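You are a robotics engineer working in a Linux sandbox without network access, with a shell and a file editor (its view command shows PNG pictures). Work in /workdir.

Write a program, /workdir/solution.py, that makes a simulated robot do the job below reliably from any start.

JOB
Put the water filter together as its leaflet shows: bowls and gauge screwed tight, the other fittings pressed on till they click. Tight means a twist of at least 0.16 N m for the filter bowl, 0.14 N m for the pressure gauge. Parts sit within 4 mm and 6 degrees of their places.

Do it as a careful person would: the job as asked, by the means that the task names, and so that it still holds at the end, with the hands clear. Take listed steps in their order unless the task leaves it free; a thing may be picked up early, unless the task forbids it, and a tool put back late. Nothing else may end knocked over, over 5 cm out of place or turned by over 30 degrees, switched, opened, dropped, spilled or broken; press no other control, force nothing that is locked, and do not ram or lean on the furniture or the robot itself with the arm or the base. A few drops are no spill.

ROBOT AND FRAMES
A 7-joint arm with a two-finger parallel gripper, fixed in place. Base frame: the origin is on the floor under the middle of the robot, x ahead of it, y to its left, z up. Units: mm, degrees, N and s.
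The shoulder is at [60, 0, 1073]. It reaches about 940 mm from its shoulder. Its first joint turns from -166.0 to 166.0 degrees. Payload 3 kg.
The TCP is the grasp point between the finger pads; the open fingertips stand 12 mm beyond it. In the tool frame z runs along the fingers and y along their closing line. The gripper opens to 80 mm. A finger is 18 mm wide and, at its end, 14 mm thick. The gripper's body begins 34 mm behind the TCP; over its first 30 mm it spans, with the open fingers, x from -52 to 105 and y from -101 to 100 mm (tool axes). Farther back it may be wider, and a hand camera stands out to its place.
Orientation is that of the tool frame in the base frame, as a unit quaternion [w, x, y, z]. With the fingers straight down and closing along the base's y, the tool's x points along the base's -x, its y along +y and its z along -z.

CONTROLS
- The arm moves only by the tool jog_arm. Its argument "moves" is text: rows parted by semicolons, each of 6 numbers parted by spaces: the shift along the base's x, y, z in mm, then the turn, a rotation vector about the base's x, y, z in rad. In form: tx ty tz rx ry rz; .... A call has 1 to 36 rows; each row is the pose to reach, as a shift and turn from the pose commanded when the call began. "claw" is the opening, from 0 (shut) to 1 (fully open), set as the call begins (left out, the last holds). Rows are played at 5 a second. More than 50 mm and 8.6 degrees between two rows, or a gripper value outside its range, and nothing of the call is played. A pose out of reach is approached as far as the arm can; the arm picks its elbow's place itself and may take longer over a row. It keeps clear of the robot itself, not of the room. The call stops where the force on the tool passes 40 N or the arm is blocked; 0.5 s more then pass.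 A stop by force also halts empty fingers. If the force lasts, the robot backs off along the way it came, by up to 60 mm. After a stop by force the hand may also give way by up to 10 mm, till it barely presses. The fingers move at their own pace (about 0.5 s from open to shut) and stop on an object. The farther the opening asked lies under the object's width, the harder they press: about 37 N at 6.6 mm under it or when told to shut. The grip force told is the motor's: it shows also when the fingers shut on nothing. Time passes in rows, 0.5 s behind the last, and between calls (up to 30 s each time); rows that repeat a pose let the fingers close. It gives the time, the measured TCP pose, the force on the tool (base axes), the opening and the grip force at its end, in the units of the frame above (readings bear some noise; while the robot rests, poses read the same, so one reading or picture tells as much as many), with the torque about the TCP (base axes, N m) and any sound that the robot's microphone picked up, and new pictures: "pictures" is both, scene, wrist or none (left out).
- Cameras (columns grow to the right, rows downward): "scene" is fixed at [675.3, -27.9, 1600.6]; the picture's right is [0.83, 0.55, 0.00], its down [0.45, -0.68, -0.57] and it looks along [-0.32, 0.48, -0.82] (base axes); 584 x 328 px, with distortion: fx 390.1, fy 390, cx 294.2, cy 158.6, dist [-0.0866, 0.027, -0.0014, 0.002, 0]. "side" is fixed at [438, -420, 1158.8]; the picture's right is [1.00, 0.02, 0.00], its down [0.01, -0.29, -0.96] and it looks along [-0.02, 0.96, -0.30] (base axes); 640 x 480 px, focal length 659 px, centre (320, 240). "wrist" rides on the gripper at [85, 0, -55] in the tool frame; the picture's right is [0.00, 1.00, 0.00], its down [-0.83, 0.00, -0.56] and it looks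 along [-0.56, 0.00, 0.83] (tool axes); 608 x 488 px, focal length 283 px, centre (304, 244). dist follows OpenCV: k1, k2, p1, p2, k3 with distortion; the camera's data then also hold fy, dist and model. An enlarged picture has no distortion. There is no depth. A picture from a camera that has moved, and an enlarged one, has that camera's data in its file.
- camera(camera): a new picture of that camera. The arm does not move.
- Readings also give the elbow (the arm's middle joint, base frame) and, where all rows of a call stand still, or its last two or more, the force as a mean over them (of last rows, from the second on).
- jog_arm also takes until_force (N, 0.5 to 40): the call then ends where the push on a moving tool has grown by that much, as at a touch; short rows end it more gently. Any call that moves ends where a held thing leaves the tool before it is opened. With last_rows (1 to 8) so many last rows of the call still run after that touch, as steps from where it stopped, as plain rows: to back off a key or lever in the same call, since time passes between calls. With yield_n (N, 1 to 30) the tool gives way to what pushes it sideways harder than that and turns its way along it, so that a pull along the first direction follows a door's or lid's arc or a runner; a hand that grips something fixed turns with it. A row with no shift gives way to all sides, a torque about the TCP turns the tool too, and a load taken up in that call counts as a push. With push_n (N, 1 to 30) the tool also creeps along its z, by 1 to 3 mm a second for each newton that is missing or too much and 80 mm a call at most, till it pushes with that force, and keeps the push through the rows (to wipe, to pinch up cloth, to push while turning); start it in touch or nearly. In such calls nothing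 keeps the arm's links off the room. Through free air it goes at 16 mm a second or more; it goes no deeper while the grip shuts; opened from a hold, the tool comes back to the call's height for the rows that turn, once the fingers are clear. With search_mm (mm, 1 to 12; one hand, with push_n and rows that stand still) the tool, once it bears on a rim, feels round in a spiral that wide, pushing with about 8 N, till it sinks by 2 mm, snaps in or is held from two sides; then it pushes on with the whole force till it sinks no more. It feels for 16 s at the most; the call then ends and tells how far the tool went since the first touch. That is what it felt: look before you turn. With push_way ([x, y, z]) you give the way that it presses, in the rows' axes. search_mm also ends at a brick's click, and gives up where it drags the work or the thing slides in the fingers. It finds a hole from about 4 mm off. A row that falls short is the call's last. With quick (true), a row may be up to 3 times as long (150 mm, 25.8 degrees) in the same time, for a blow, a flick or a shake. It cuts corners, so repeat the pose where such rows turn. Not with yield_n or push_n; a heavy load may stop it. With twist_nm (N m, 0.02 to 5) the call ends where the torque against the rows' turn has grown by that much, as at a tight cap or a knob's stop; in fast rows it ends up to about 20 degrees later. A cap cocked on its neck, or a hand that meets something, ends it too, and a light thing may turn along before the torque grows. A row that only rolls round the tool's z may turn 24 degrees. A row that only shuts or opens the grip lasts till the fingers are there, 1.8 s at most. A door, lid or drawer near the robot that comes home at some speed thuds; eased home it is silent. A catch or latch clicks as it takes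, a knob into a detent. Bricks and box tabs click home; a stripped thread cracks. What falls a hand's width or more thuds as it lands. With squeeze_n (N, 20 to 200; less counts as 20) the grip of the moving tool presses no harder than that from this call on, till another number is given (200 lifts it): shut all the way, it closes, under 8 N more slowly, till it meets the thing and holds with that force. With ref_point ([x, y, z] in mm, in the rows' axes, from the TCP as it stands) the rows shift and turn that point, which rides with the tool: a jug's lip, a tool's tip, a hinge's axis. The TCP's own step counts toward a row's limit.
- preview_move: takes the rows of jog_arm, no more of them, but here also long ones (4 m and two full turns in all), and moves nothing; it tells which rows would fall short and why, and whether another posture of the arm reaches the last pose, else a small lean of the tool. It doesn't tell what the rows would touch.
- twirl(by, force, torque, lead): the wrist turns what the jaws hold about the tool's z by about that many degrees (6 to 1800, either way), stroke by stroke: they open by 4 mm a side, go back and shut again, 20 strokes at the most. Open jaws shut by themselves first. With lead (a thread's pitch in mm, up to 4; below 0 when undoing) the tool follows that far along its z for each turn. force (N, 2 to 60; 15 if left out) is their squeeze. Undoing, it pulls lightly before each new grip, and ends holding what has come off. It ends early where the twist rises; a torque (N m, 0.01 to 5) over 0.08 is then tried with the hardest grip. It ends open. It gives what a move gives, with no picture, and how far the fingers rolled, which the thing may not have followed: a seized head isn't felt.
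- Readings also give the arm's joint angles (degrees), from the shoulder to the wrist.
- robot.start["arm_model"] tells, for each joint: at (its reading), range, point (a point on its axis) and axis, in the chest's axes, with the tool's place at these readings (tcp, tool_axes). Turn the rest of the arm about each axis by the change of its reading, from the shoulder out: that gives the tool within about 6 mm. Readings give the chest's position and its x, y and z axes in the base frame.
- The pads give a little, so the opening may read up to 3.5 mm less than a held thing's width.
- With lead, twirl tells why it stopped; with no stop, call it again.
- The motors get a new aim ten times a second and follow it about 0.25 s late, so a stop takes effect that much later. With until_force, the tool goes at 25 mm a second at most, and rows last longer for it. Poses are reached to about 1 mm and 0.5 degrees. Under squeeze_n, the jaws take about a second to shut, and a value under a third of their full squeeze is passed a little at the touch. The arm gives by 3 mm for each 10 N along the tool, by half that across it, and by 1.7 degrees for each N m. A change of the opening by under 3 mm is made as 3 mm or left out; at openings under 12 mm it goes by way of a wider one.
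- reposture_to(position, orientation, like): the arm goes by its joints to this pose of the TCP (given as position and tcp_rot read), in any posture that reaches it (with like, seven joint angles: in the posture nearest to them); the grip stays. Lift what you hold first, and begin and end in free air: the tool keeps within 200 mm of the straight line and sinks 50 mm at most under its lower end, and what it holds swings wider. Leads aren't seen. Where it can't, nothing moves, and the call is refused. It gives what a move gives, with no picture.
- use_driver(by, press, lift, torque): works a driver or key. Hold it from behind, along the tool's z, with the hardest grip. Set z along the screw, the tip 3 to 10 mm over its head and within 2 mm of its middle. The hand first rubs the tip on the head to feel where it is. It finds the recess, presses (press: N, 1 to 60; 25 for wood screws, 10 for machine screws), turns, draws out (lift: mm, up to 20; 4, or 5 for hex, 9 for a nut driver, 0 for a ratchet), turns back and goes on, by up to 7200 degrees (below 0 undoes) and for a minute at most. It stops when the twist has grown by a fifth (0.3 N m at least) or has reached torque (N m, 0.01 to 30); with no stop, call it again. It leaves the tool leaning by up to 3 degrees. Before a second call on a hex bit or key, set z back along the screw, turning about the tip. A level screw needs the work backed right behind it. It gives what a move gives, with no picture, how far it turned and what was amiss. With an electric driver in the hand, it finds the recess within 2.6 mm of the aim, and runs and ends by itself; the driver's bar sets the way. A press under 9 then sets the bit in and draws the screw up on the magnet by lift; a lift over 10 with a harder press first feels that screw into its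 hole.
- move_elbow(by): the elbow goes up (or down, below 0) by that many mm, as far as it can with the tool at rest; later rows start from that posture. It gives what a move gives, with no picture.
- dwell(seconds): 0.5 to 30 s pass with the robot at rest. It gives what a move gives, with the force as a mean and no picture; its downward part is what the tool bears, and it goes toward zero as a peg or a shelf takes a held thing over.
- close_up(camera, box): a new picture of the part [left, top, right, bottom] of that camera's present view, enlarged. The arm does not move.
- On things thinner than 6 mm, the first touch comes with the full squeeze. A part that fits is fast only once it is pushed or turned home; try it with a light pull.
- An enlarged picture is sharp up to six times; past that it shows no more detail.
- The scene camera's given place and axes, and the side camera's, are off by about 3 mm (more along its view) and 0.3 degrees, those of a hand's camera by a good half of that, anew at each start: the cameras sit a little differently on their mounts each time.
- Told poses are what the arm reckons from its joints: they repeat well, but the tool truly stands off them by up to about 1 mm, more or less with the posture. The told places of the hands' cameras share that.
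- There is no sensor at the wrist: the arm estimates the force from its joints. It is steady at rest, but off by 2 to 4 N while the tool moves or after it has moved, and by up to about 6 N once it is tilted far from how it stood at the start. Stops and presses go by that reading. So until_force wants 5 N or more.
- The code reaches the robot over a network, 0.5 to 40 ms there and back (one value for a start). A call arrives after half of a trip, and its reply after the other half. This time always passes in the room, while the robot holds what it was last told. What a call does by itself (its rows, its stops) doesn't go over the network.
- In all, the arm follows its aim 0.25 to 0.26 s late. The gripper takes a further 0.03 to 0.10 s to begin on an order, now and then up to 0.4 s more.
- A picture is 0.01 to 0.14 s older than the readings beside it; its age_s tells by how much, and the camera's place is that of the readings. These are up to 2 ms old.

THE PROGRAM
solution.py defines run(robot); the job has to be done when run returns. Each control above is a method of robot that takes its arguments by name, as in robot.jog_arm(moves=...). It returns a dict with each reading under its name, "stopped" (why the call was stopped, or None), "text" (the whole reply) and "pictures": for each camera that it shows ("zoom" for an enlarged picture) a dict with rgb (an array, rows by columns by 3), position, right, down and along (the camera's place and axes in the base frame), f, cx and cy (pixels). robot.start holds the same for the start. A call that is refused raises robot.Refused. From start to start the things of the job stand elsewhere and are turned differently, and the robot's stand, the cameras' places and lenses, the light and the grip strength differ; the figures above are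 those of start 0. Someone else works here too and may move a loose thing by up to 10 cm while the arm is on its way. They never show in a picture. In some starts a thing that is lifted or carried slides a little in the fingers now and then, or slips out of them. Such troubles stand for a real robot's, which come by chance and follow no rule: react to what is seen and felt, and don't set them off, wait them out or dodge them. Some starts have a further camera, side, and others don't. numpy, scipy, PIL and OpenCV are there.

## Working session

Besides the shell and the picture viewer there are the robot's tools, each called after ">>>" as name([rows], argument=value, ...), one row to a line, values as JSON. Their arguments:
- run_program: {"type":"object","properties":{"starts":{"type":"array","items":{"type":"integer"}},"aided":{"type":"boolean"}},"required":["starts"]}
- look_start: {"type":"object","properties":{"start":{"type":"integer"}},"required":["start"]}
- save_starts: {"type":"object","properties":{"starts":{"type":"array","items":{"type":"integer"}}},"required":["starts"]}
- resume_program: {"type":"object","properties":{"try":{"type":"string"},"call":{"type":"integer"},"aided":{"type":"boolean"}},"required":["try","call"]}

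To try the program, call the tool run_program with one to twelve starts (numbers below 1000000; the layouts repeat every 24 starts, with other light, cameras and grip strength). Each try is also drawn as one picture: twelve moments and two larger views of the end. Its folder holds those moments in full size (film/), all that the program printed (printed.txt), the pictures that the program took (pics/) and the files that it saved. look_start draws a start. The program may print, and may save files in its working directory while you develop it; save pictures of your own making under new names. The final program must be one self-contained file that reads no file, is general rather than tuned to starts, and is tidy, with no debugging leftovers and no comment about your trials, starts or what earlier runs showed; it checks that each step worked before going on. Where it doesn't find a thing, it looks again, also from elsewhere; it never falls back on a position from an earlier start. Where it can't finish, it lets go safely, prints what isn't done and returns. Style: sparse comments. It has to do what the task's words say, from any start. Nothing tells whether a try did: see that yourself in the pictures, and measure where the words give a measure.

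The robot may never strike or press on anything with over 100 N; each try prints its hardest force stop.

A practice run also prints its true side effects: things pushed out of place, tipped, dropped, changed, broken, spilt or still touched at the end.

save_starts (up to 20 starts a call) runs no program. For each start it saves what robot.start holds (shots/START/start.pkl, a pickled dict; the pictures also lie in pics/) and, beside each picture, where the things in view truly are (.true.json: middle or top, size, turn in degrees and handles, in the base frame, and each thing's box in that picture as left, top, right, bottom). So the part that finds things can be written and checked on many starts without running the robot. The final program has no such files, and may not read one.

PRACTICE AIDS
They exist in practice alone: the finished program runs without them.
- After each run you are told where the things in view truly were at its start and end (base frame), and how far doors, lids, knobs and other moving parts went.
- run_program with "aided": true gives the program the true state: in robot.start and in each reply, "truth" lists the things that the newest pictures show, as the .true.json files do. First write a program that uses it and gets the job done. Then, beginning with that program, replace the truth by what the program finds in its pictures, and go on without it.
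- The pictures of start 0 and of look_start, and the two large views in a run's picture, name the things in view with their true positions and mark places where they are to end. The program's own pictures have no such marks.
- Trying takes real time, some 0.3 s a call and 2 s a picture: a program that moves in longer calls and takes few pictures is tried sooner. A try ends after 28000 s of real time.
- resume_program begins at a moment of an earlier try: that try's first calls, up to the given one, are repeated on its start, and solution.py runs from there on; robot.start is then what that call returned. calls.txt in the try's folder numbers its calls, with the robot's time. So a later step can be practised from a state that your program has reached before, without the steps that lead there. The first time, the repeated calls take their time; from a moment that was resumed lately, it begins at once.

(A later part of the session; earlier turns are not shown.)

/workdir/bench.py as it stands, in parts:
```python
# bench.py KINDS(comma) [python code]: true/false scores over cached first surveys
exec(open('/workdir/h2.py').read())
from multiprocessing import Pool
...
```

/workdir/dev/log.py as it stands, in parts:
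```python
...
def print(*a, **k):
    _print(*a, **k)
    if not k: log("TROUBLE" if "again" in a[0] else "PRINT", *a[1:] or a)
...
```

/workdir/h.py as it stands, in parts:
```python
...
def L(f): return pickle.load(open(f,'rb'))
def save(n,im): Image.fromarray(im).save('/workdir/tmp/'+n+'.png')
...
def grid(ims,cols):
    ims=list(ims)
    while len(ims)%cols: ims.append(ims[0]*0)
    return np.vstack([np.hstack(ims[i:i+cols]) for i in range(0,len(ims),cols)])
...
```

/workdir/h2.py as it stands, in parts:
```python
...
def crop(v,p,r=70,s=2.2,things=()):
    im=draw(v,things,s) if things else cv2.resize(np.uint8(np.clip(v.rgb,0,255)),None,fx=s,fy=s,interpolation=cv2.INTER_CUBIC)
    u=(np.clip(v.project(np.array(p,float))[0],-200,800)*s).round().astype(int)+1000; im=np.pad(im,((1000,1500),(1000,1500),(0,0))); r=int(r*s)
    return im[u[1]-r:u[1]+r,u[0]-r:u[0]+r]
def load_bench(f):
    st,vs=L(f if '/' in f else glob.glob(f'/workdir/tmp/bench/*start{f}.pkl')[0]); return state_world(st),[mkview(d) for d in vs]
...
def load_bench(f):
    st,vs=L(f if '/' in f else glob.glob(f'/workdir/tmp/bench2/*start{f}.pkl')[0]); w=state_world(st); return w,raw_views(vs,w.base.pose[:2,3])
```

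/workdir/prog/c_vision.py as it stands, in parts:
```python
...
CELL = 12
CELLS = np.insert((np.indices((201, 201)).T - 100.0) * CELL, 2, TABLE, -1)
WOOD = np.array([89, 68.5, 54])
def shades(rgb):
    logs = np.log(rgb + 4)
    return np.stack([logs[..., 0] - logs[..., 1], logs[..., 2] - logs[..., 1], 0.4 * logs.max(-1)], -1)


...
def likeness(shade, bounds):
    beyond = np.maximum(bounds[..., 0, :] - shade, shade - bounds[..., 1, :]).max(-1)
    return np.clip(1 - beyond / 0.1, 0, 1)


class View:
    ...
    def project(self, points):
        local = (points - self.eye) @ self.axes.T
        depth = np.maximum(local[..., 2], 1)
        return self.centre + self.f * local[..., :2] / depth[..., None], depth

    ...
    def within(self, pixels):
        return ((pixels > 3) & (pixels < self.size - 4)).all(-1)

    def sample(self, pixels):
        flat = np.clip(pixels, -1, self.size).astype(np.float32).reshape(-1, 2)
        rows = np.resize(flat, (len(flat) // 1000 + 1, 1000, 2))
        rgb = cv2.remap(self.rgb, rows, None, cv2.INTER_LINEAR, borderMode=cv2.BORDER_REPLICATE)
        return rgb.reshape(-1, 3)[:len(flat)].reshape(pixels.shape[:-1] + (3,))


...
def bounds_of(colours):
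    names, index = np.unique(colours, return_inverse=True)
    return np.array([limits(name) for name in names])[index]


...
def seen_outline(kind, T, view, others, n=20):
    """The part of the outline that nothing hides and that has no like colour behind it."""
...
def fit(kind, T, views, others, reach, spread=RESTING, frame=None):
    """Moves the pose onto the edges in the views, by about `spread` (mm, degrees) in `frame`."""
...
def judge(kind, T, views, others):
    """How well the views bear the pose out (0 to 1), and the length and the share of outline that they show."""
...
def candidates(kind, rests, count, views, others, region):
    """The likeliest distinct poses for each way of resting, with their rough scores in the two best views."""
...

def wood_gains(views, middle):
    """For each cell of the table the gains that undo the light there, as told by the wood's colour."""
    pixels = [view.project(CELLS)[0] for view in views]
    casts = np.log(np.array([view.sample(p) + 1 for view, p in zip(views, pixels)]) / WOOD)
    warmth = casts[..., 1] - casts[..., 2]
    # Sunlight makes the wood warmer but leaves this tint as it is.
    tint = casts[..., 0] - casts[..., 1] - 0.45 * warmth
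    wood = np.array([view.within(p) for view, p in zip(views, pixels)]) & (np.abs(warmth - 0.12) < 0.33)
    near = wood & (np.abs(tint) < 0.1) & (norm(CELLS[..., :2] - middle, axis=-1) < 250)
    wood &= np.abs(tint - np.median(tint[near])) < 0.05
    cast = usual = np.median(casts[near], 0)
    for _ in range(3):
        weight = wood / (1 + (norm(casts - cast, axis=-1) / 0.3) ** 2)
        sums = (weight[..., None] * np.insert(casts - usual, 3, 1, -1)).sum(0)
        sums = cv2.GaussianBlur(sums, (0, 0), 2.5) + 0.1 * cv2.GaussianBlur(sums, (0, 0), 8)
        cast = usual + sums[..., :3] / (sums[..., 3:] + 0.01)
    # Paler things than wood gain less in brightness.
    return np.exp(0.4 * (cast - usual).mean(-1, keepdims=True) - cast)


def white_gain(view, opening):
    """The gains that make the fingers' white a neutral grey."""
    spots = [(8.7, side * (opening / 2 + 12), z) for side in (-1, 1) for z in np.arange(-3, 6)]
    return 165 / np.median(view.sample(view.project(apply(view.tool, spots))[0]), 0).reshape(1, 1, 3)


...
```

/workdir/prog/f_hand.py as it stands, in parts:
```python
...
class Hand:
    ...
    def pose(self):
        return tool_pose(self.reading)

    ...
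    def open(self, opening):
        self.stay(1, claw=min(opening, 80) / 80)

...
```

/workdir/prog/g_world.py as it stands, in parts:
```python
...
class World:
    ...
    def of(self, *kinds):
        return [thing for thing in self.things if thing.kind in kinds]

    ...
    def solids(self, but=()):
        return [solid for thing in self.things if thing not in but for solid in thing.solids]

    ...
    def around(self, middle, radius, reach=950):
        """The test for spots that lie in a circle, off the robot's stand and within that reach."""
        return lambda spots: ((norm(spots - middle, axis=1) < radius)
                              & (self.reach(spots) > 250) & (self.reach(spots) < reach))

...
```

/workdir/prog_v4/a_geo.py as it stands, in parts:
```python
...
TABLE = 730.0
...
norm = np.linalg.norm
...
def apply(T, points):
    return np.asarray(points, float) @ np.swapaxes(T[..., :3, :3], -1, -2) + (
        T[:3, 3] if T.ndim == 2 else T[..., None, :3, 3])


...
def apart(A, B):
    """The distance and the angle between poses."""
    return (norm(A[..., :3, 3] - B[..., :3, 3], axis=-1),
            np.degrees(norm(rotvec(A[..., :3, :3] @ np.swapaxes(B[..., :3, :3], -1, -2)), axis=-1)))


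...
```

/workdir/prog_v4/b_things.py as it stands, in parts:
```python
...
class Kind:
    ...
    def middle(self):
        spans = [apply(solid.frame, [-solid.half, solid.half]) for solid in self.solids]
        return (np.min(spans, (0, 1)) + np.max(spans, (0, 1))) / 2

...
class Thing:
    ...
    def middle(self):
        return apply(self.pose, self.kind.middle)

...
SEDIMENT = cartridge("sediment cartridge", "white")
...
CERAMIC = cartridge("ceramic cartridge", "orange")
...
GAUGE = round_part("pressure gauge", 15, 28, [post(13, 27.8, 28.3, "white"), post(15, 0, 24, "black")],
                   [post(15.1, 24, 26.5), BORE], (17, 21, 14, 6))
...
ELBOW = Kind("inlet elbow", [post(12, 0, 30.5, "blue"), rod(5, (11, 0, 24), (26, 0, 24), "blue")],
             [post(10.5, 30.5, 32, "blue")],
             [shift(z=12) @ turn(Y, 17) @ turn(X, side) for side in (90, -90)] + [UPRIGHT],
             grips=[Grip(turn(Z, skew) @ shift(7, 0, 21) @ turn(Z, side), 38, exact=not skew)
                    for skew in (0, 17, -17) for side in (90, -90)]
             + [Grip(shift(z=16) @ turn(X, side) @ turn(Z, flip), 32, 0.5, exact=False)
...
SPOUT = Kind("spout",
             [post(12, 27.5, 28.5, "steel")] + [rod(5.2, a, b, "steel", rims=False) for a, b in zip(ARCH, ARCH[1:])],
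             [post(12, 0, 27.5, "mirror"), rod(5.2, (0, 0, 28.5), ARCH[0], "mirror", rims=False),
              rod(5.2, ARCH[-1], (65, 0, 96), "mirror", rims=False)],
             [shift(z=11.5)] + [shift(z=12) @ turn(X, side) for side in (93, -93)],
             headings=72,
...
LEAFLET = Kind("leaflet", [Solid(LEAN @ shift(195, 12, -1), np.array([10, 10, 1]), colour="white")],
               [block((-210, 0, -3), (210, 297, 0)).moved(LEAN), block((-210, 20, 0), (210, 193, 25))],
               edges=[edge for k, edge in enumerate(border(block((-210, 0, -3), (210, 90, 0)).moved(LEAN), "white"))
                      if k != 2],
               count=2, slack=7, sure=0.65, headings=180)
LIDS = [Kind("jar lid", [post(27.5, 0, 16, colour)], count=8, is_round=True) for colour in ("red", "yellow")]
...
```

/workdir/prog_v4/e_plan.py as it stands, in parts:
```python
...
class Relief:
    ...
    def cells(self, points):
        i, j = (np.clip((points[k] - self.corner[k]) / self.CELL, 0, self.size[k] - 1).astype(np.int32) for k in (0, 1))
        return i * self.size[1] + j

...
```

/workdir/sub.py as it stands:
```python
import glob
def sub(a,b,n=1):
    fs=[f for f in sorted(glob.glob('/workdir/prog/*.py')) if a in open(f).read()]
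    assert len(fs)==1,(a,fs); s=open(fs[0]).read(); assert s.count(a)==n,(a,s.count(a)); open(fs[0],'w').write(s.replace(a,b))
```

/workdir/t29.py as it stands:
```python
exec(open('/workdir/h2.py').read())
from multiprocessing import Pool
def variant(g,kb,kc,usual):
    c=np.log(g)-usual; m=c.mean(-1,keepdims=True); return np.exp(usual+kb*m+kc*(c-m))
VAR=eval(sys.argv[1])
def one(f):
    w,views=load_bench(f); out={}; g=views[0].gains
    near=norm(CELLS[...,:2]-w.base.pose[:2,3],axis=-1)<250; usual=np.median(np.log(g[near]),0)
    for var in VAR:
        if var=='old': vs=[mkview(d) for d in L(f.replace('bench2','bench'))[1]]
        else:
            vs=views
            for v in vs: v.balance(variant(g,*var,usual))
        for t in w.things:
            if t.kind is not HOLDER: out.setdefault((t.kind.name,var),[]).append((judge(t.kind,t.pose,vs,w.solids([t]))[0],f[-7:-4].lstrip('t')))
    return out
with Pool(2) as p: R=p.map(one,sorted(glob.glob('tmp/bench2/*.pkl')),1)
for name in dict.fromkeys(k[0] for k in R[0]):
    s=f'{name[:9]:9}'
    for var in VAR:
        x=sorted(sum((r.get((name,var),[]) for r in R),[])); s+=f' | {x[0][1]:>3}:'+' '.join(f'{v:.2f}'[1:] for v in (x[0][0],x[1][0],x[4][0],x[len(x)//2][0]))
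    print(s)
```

View /workdir/tmp/a.png

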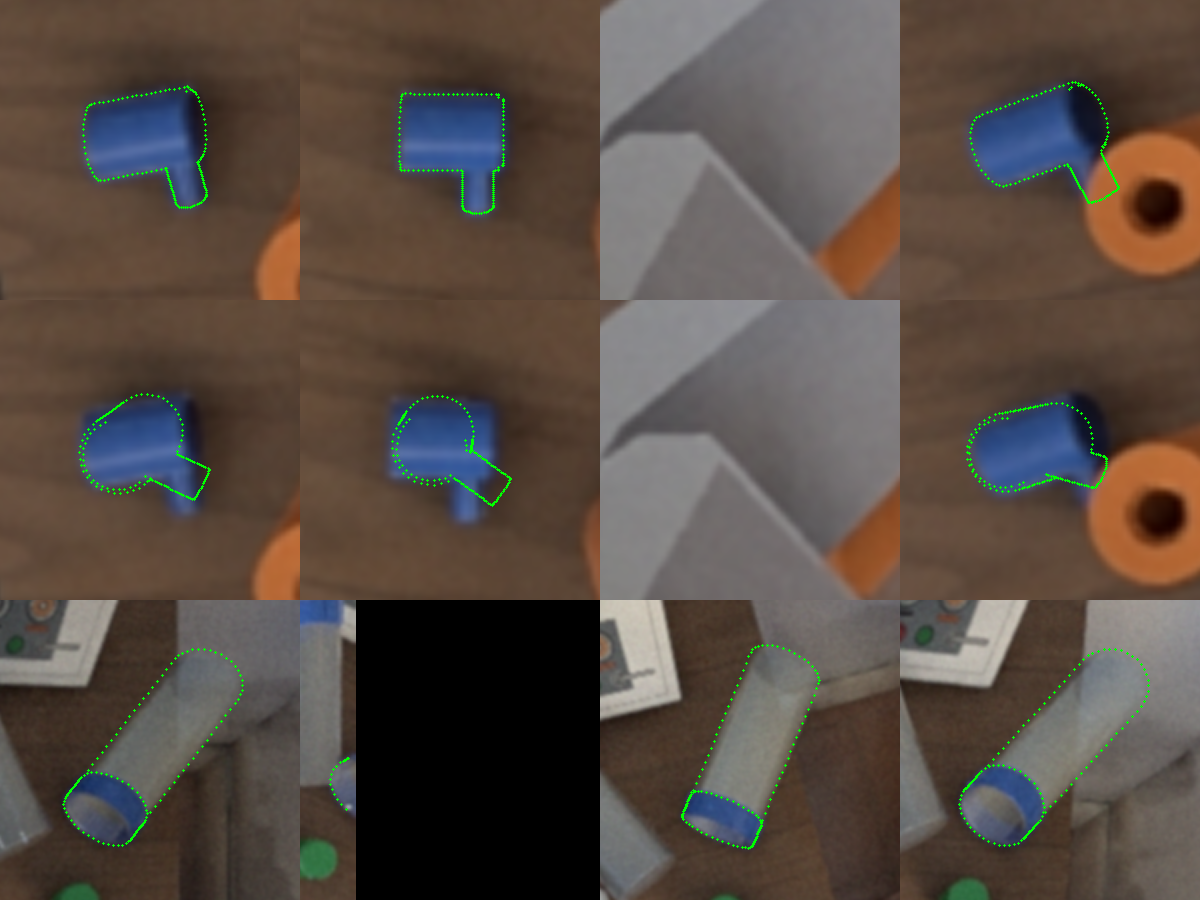

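```bash
cd /workdir && export OMP_NUM_THREADS=1; cat tmp/bench.out; pkill -f bench.py; python3 - <<'E'
from sub import sub
sub('''    warmth = casts[..., 1] - casts[..., 2]
    # Sunlight makes the wood warmer but leaves this tint as it is.
    tint = casts[..., 0] - casts[..., 1] - 0.45 * warmth
    wood = np.array([view.within(p) for view, p in zip(views, pixels)]) & (np.abs(warmth - 0.12) < 0.33)
    near = wood & (np.abs(tint) < 0.1) & (norm(CELLS[..., :2] - middle, axis=-1) < 250)
    wood &= np.abs(tint - np.median(tint[near])) < 0.05
''','''    # Sunlight makes the wood brighter and warmer, but leaves these two blends of the channels alone.
    blends = casts @ np.array([(18, -26, 8), (0, 5.6, -8)]).T
    seen = np.array([view.within(p) for view, p in zip(views, pixels)])
    near = seen & (np.abs(blends[..., 0]) < 1.8) & (norm(CELLS[..., :2] - middle, axis=-1) < 250)
    wood = seen & (norm(blends - np.median(blends[near], 0), axis=-1) < 1)
''')
E
cat > t35.py <<'E'
exec(open('/workdir/h2.py').read())
import inspect
src=open('prog/c_vision.py').read(); src=src[src.index('def wood_gains'):src.index('def white_gain')].replace('    cast = usual','    global DBG; DBG = wood, blends-np.median(blends[near], 0), casts\n    cast = usual'); exec(src)
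ims=[]
for n in sys.argv[1:]:
    w,views=load_bench(n); wood,bl,casts=DBG; c=((w.base.pose[:2,3]-CELLS[0,0,:2])/CELL).astype(int); sl=np.s_[max(c[1]-45,0):c[1]+45,max(c[0]-45,0):c[0]+45]
    def fitim(a): a=np.uint8(np.clip(a[sl],0,255)); return cv2.resize(a,(270,270),interpolation=cv2.INTER_NEAREST)
    im=np.exp(casts[0])*WOOD; g=views[0].gains/views[0].gain
    ims+=[fitim(im),fitim(np.repeat(wood.sum(0)[...,None],3,-1)*63.),fitim(128/g)]; cv2.putText(ims[-3],n,(3,14),0,0.5,(255,255,0),2)
save('a',grid(ims,6))
E
rm -f tmp/a.png; python3 t35.py 76 103 208 227 209 239 79 234
```

```text
BOWL 7.8s miss ['76'] | true 79:0.53 76:0.58 58:0.58 90:0.59 med 0.68 | false 76:0.32 100:0.32 52:0.29 58:0.22 med 0.00
ELBOW 7.6s miss ['49', '57', '70', '234'] | true 57:0.49 70:0.58 80:0.66 222:0.70 med 0.92 | false 60:0.01 93:0.00 84:0.00 49:0.00 med 0.00Traceback (most recent call last):
  File "/workdir/t35.py", line 3, in <module>
    src=open('prog/c_vision.py').read(); src=src[src.index('def wood_gains'):src.index('def white_gain')].replace('    cast = usual','    global DBG; DBG = wood, blends-np.median(blends[near], 0), casts\n    cast = usual'); exec(src)
                                                                                                                                                                                                                                ~~~~^^^^^
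  File "<string>", line 16
SyntaxError: name 'DBG' is assigned to before global declaration
```

View /workdir/tmp/a.png

```text
The path /workdir/tmp/a.png does not exist. Please provide a valid path.
```

```bash
cd /workdir && export OMP_NUM_THREADS=1; sed -i "s/.replace('    cast = usual',/.replace('    cast = usual = ',/; s/casts\\\\n    cast = usual')/casts\\\\n    cast = usual = ')/" t35.py; python3 t35.py 76 103 208 227 209 239 79 234; ls tmp/a.png
```

```text
tmp/a.png
```

View /workdir/tmp/a.png

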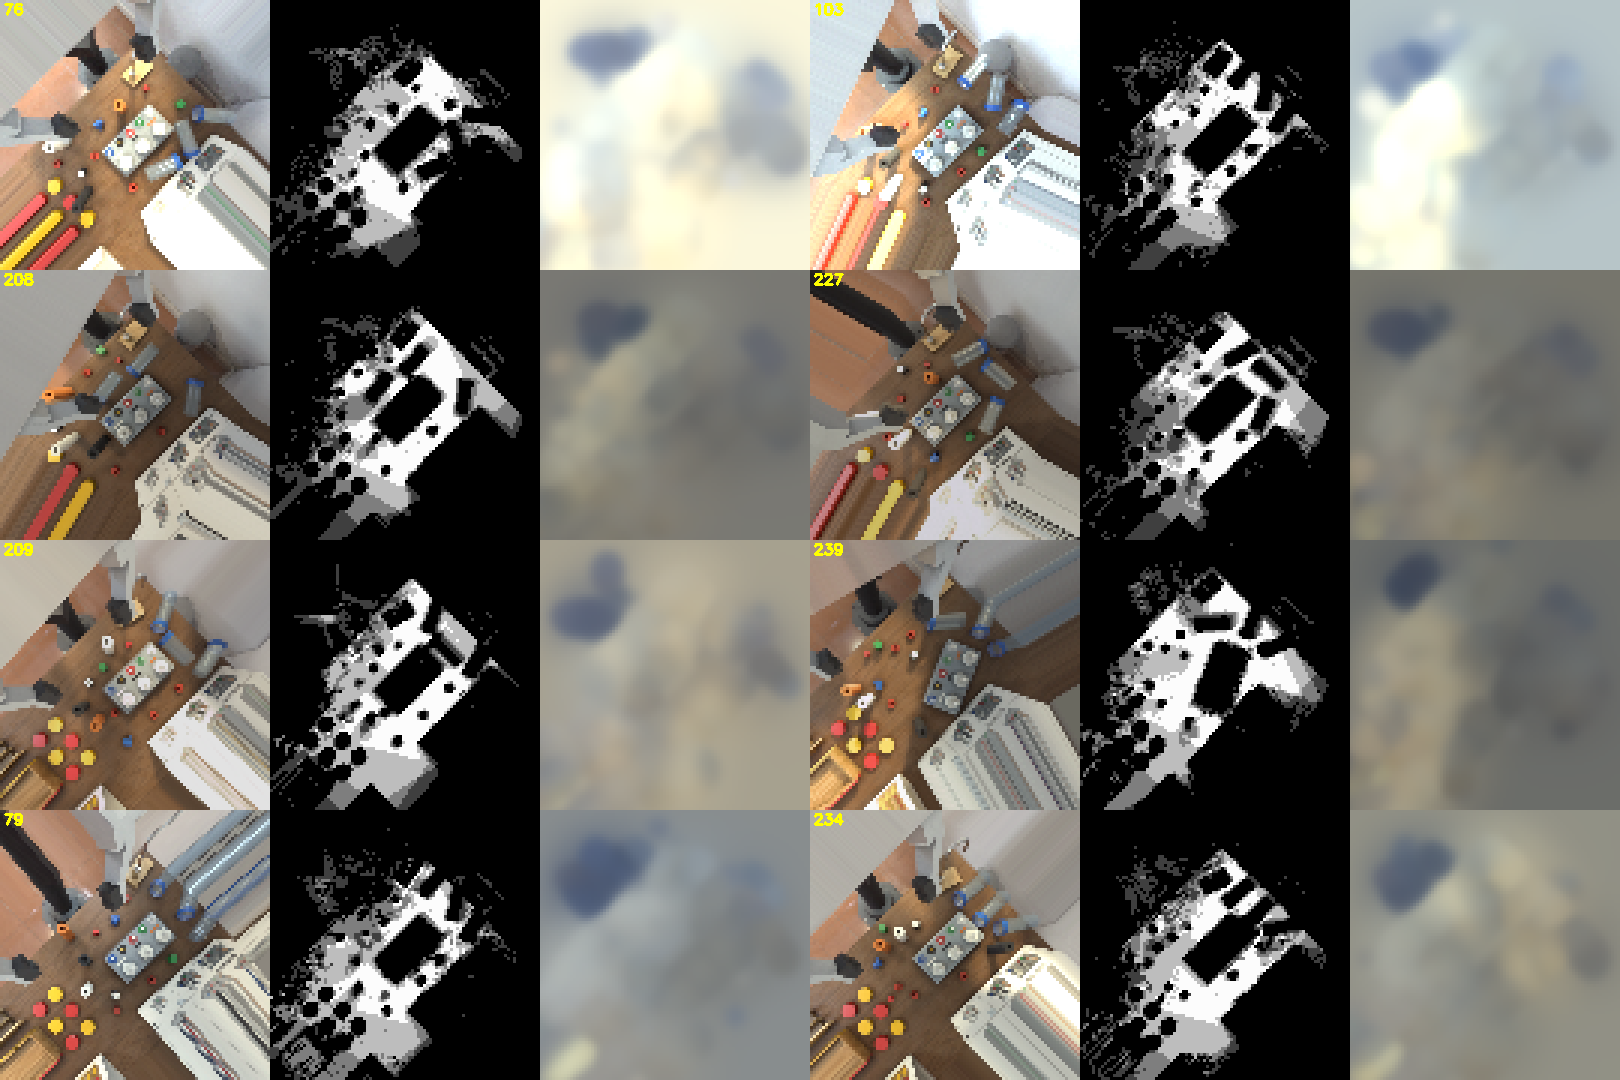

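```bash
cd /workdir && export OMP_NUM_THREADS=1; python3 - <<'E'
from sub import sub
sub('''    wood = seen & (norm(blends - np.median(blends[near], 0), axis=-1) < 1)
''','''    wood = seen & (norm(blends - np.median(blends[near], 0), axis=-1) < 1)
    wood = wood * cv2.GaussianBlur(wood.mean(0), (0, 0), 1.2) ** 3
''')
sub('(sums[..., 3:] + 0.01)','(sums[..., 3:] + 0.005)')
E
rm -f tmp/a.png; python3 t35.py 76 103 239 79; python3 t29.py "['old',(1,1)]"
```

```text
filter ba |  80:.69 .73 .75 .80 |  80:.68 .72 .76 .80
leaflet   |  80:.81 .81 .90 .98 |  80:.83 .87 .92 .98
jar lid   | 239:.64 .73 .76 .94 | 103:.62 .64 .69 .95
ceramic c | 103:.50 .71 .73 .94 | 103:.34 .66 .73 .94
sediment  |  93:.64 .76 .78 .86 |  93:.64 .73 .78 .83
carbon ca | 103:.08 .35 .54 .79 |  67:.63 .63 .68 .84
filter bo | 209:.40 .49 .56 .79 |  79:.57 .59 .60 .79
seal      | 208:.86 .86 .89 .97 |  93:.86 .87 .92 .97
tap knob  |  88:.67 .88 .89 .95 |  88:.68 .88 .90 .95
drain cap |  80:.66 .67 .86 .93 |  80:.67 .71 .89 .93
inlet elb |  57:.51 .58 .73 .92 |  57:.50 .58 .75 .93
pressure  | 218:.50 .56 .57 .65 | 218:.54 .59 .61 .70
spout     |  95:.61 .61 .64 .68 |  95:.62 .63 .65 .69
```

View /workdir/tmp/a.png

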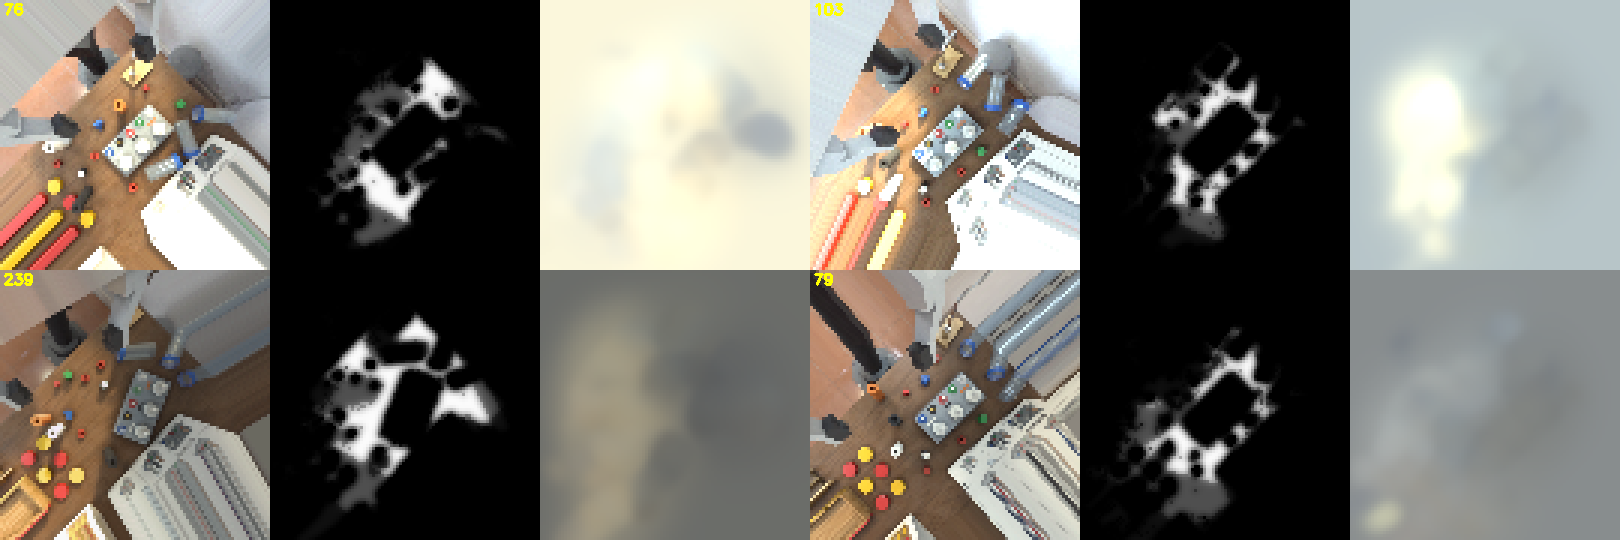

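```bash
cd /workdir && export OMP_NUM_THREADS=1; cat > t36.py <<'E'
exec(open('/workdir/h2.py').read())
from multiprocessing import Pool
def balance(self,gains,lo,hi,mode):
    rays = self.rays(np.indices(self.size).T)
    spots = self.eye[:2] + rays[..., :2] * (TABLE - self.eye[2]) / np.minimum(rays[..., 2:], -0.1)
    gain = cv2.remap(np.float32(gains), np.float32((spots - CELLS[0, 0, :2]) / CELL), None, cv2.INTER_LINEAR, borderMode=cv2.BORDER_REPLICATE)
    burnt = np.clip((self.raw.max(-1, keepdims=True) - lo) / (hi-lo), 0, 1)
    to = gain.max(-1, keepdims=True) if mode==0 else np.float32(gains[0,0])
    self.rgb = self.raw * (gain + burnt * (to - gain))
VAR=eval(sys.argv[1])
def one(f):
    w,views=load_bench(f); out={}; g=views[0].gains
    for var in VAR:
        for v in views: balance(v,g,*var)
        for t in w.things:
            if t.kind in (CERAMIC,SEDIMENT,GAUGE,LEAFLET,SPOUT,*LIDS) or t is w.base: out.setdefault((t.kind.name,var),[]).append((judge(t.kind,t.pose,views,w.solids([t]))[0],f[-7:-4].lstrip('t')))
    return out
with Pool(2) as p: R=p.map(one,sorted(glob.glob('tmp/bench2/*.pkl')),1)
for name in dict.fromkeys(k[0] for k in R[0]):
    s=f'{name[:9]:9}'
    for var in VAR:
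        x=sorted(sum((r.get((name,var),[]) for r in R),[])); s+=f' | {x[0][1]:>3}:'+' '.join(f'{v:.2f}'[1:] for v in (x[0][0],x[1][0],x[4][0],x[len(x)//2][0]))
    print(s)
E
python3 t36.py "[(230,250,0),(190,250,0),(160,240,0),(200,250,1),(150,240,1)]"; python3 - <<'E'
exec(open('/workdir/h2.py').read())
w,views=load_bench('103'); t=w.of(CERAMIC)[0]; ims=[crop(v,t.middle,55,2.6,[t]) for v in views]
for v in views: v.rgb=v.raw
ims+=[crop(v,t.middle,55,2.6) for v in views]; save('a',grid(ims,4))
v=views[1]; print(v.sample(v.project(apply(t.pose,[(13,0,95),(-13,0,95),(0,13,95)]))[0]), v.gain)
E
```

```text
filter ba |  80:.68 .72 .76 .80 |  80:.68 .72 .76 .80 |  80:.68 .72 .76 .80 |  80:.68 .72 .75 .80 |  80:.68 .72 .75 .80
leaflet   |  80:.83 .87 .92 .98 |  80:.83 .87 .92 .98 |  80:.83 .87 .92 .98 |  80:.83 .87 .92 .98 |  80:.83 .87 .92 .98
jar lid   | 103:.62 .64 .69 .95 |  67:.63 .65 .71 .95 |  67:.61 .65 .71 .95 | 239:.66 .68 .75 .95 | 239:.67 .69 .75 .95
ceramic c | 103:.34 .66 .73 .94 | 103:.45 .66 .76 .94 | 103:.52 .62 .76 .94 | 103:.44 .72 .75 .94 | 103:.53 .72 .75 .94
sediment  |  93:.64 .73 .78 .83 |  93:.64 .73 .78 .83 |  93:.64 .73 .78 .83 |  93:.64 .73 .78 .83 |  93:.63 .73 .78 .83
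pressure  | 218:.54 .59 .61 .70 | 218:.54 .59 .61 .70 | 218:.54 .59 .61 .70 | 218:.54 .59 .61 .70 | 218:.54 .58 .61 .70
spout     |  95:.62 .63 .65 .69 |  95:.62 .63 .65 .69 |  95:.62 .63 .65 .68 |  95:.62 .63 .65 .69 |  95:.62 .63 .65 .69
[[229.8 169.2 109. ]
 [229.1 166.9 105.4]
 [228.9 168.1 106.9]] [1.7 1.9 1.8]
```

View /workdir/tmp/a.png

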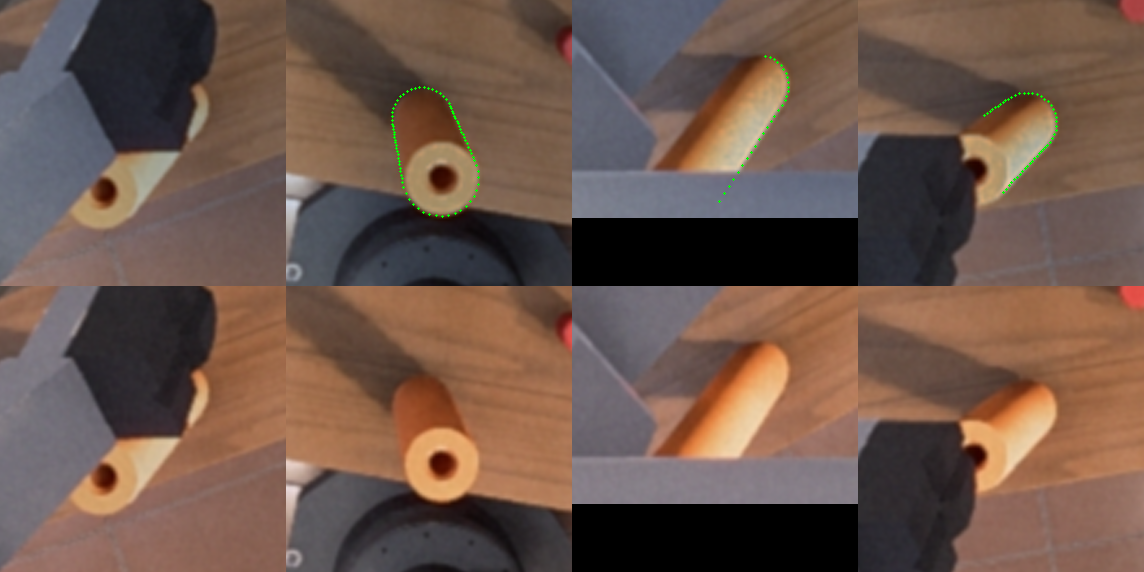

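```bash
cd /workdir && export OMP_NUM_THREADS=1; python3 - <<'E'
from sub import sub
sub('''        """Corrects the colours by the gains of the table's cells. Overexposed pixels keep their hue."""
''','''        """Corrects the colours by the gains of the table's cells, and overexposed ones by the gains far off."""
''')
sub('''        burnt = np.clip((self.raw.max(-1, keepdims=True) - 230) / 20, 0, 1)
        self.rgb = self.raw * (gain + burnt * (gain.max(-1, keepdims=True) - gain))
''','''        burnt = np.clip((self.raw.max(-1, keepdims=True) - 150) / 80, 0, 1)
        self.rgb = self.raw * (gain + burnt * (np.float32(gains[0, 0]) - gain))
''')
E
cat > t37.py <<'E'
# elbow: rival fits for every rest; dumps them
exec(open('/workdir/h2.py').read())
from multiprocessing import Pool
k=globals()[sys.argv[1]]
def one(f):
    w,views=load_bench(f); t=w.of(k)[0]; oth=w.solids([t]); out=[]
    for T,_ in candidates(k,k.rests,4,views,oth,w.around(t.middle[:2],60)):
        T=fit(k,T,views,oth,6); T=fit(k,T,views,oth,6); out.append(T)
    return f,out
with Pool(2) as p: R=p.map(one,sorted(glob.glob('tmp/bench2/*.pkl')),1)
pickle.dump(R,open(f'tmp/rivals_{sys.argv[1]}.pkl','wb'))
E
time python3 t37.py ELBOW
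```

```text
real	2m12.019s
user	4m14.055s
sys	0m0.549s
```

```bash
cd /workdir && export OMP_NUM_THREADS=1; cat > t38.py <<'E'
exec(open('/workdir/h2.py').read())
k=ELBOW; R=L('tmp/rivals_ELBOW.pkl'); D=[]
for f,Ts in R:
    w,views=load_bench(f); t=w.of(k)[0]; oth=w.solids([t]); rows=[]
    for T in Ts:
        pts=[]
        for v in views:
            P,O,Ln,C=seen_outline(k,T,v,oth+v.fingers)
            if len(P):
                sl=np.maximum(1.2,1.6*v.project(P)[1]/v.f)[:,None]; b=bounds_of(C)
                i,o=(shades(v.sample(v.project(P+s*sl*O)[0])) for s in (-1,1))
                pts.append(np.stack([Ln,likeness(i,b),likeness(o,b),np.minimum(1,norm(i-o,axis=-1)/.16)],1))
        if pts: rows.append((T,np.concatenate(pts)))
    D.append((f[-7:-4].lstrip('t'),t.pose,rows))
pickle.dump(D,open('tmp/rivals_d.pkl','wb'))
E
python3 t38.py; cat > t39.py <<'E'
exec(open('/workdir/h2.py').read())
D=L('tmp/rivals_d.pkl')
def rate(p,pen,off):
    s=p[:,0]@(p[:,1]*p[:,3]*(1-pen*p[:,2]))/(p[:,0].sum()+10); return s,(s-off)*p[:,0].sum()
for pen,off in ((.35,.3),(.35,.5),(.7,.3),(1,.3),(.7,.5),(1,.5)):
    out=[]
    for n,T0,rows in D:
        best=max((r for r in rows if r[0][2,2]<.5),key=lambda r:rate(r[1],1,.4)[1])
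        riv=[r for r in rows if apart(r[0],best[0])[1]>45]
        a,b=rate(best[1],pen,off),max((rate(r[1],pen,off) for r in riv),key=lambda x:x[1])
        out.append((b[1]/a[1],n,a[0],b[0],apart(best[0],T0)[1]))
    out.sort(reverse=True); print(pen,off,' '.join(f'{n}:{r:.2f}({a:.2f}/{b:.2f})' for r,n,a,b,_ in out[:5]),f'med {np.median([o[0] for o in out]):.2f}',[o[1] for o in out if o[4]>20])
E
python3 t39.py
```

```text
0.35 0.3 234:1.04(0.81/0.75) 222:0.99(0.70/0.72) 95:0.86(0.92/0.76) 90:0.84(0.80/0.65) 55:0.82(0.81/0.70) med 0.70 ['57', '49', '70']
0.35 0.5 222:1.03(0.70/0.72) 234:0.95(0.81/0.75) 95:0.71(0.92/0.76) 54:0.68(0.82/0.73) 55:0.68(0.81/0.70) med 0.53 ['49', '57', '70']
0.7 0.3 234:0.94(0.81/0.71) 222:0.93(0.70/0.69) 95:0.83(0.92/0.74) 90:0.81(0.80/0.64) 55:0.80(0.81/0.69) med 0.66 ['57', '49', '70']
1 0.3 222:0.88(0.69/0.66) 234:0.86(0.81/0.67) 95:0.81(0.92/0.73) 90:0.78(0.80/0.63) 55:0.77(0.81/0.67) med 0.62 ['57', '49', '70']
0.7 0.5 222:0.91(0.70/0.69) 234:0.79(0.81/0.71) 95:0.67(0.92/0.74) 55:0.63(0.81/0.69) 239:0.60(0.96/0.75) med 0.47 ['49', '57', '70']
1 0.5 222:0.81(0.69/0.66) 234:0.66(0.81/0.67) 95:0.64(0.92/0.73) 55:0.59(0.81/0.67) 239:0.57(0.96/0.74) med 0.43 ['49', '57', '70']
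```

```bash
cd /workdir && ls && wc -l prog/*.py
```

```text
__pycache__
an.py
bench.py
bench_make.py
build.sh
col.py
dev
e1.py
geo1.py
geo2.py
h.py
h2.py
hold.py
hs.py
hs2.py
ih.py
inc.py
lay.py
lg.sh
lk.py
m.py
mc.py
mc_make.py
mcv.py
mk.sh
mont.py
pd.py
pd2.py
pics
prog
prog_v1
prog_v2
prog_v3
prog_v4
ps.py
pt.py
pv.py
pv2.py
resume.py
runs
shots
sl.py
solution.py
src
st.py
start0
sub.py
t1.py
t10.py
t11.py
t12.py
t13.py
t14.py
t15.py
t16.py
t17.py
t18.py
t19.py
t2.py
t20.py
t21.py
t22.py
t23.py
t24.py
t25.py
t26.py
t27.py
t28.py
t29.py
t3.py
t30.py
t31.py
t32.py
t33.py
t34.py
t35.py
t36.py
t37.py
t38.py
t39.py
t4.py
t5.py
t6.py
t7.py
t8.py
t9.py
tmp
tr.sh
v.sh
vt.py
why.py
wv.py
  153 prog/a_geo.py
  209 prog/b_things.py
  361 prog/c_vision.py
   58 prog/d_arm.py
  202 prog/e_plan.py
  147 prog/f_hand.py
  282 prog/g_world.py
  312 prog/h_job.py
 1724 total
```

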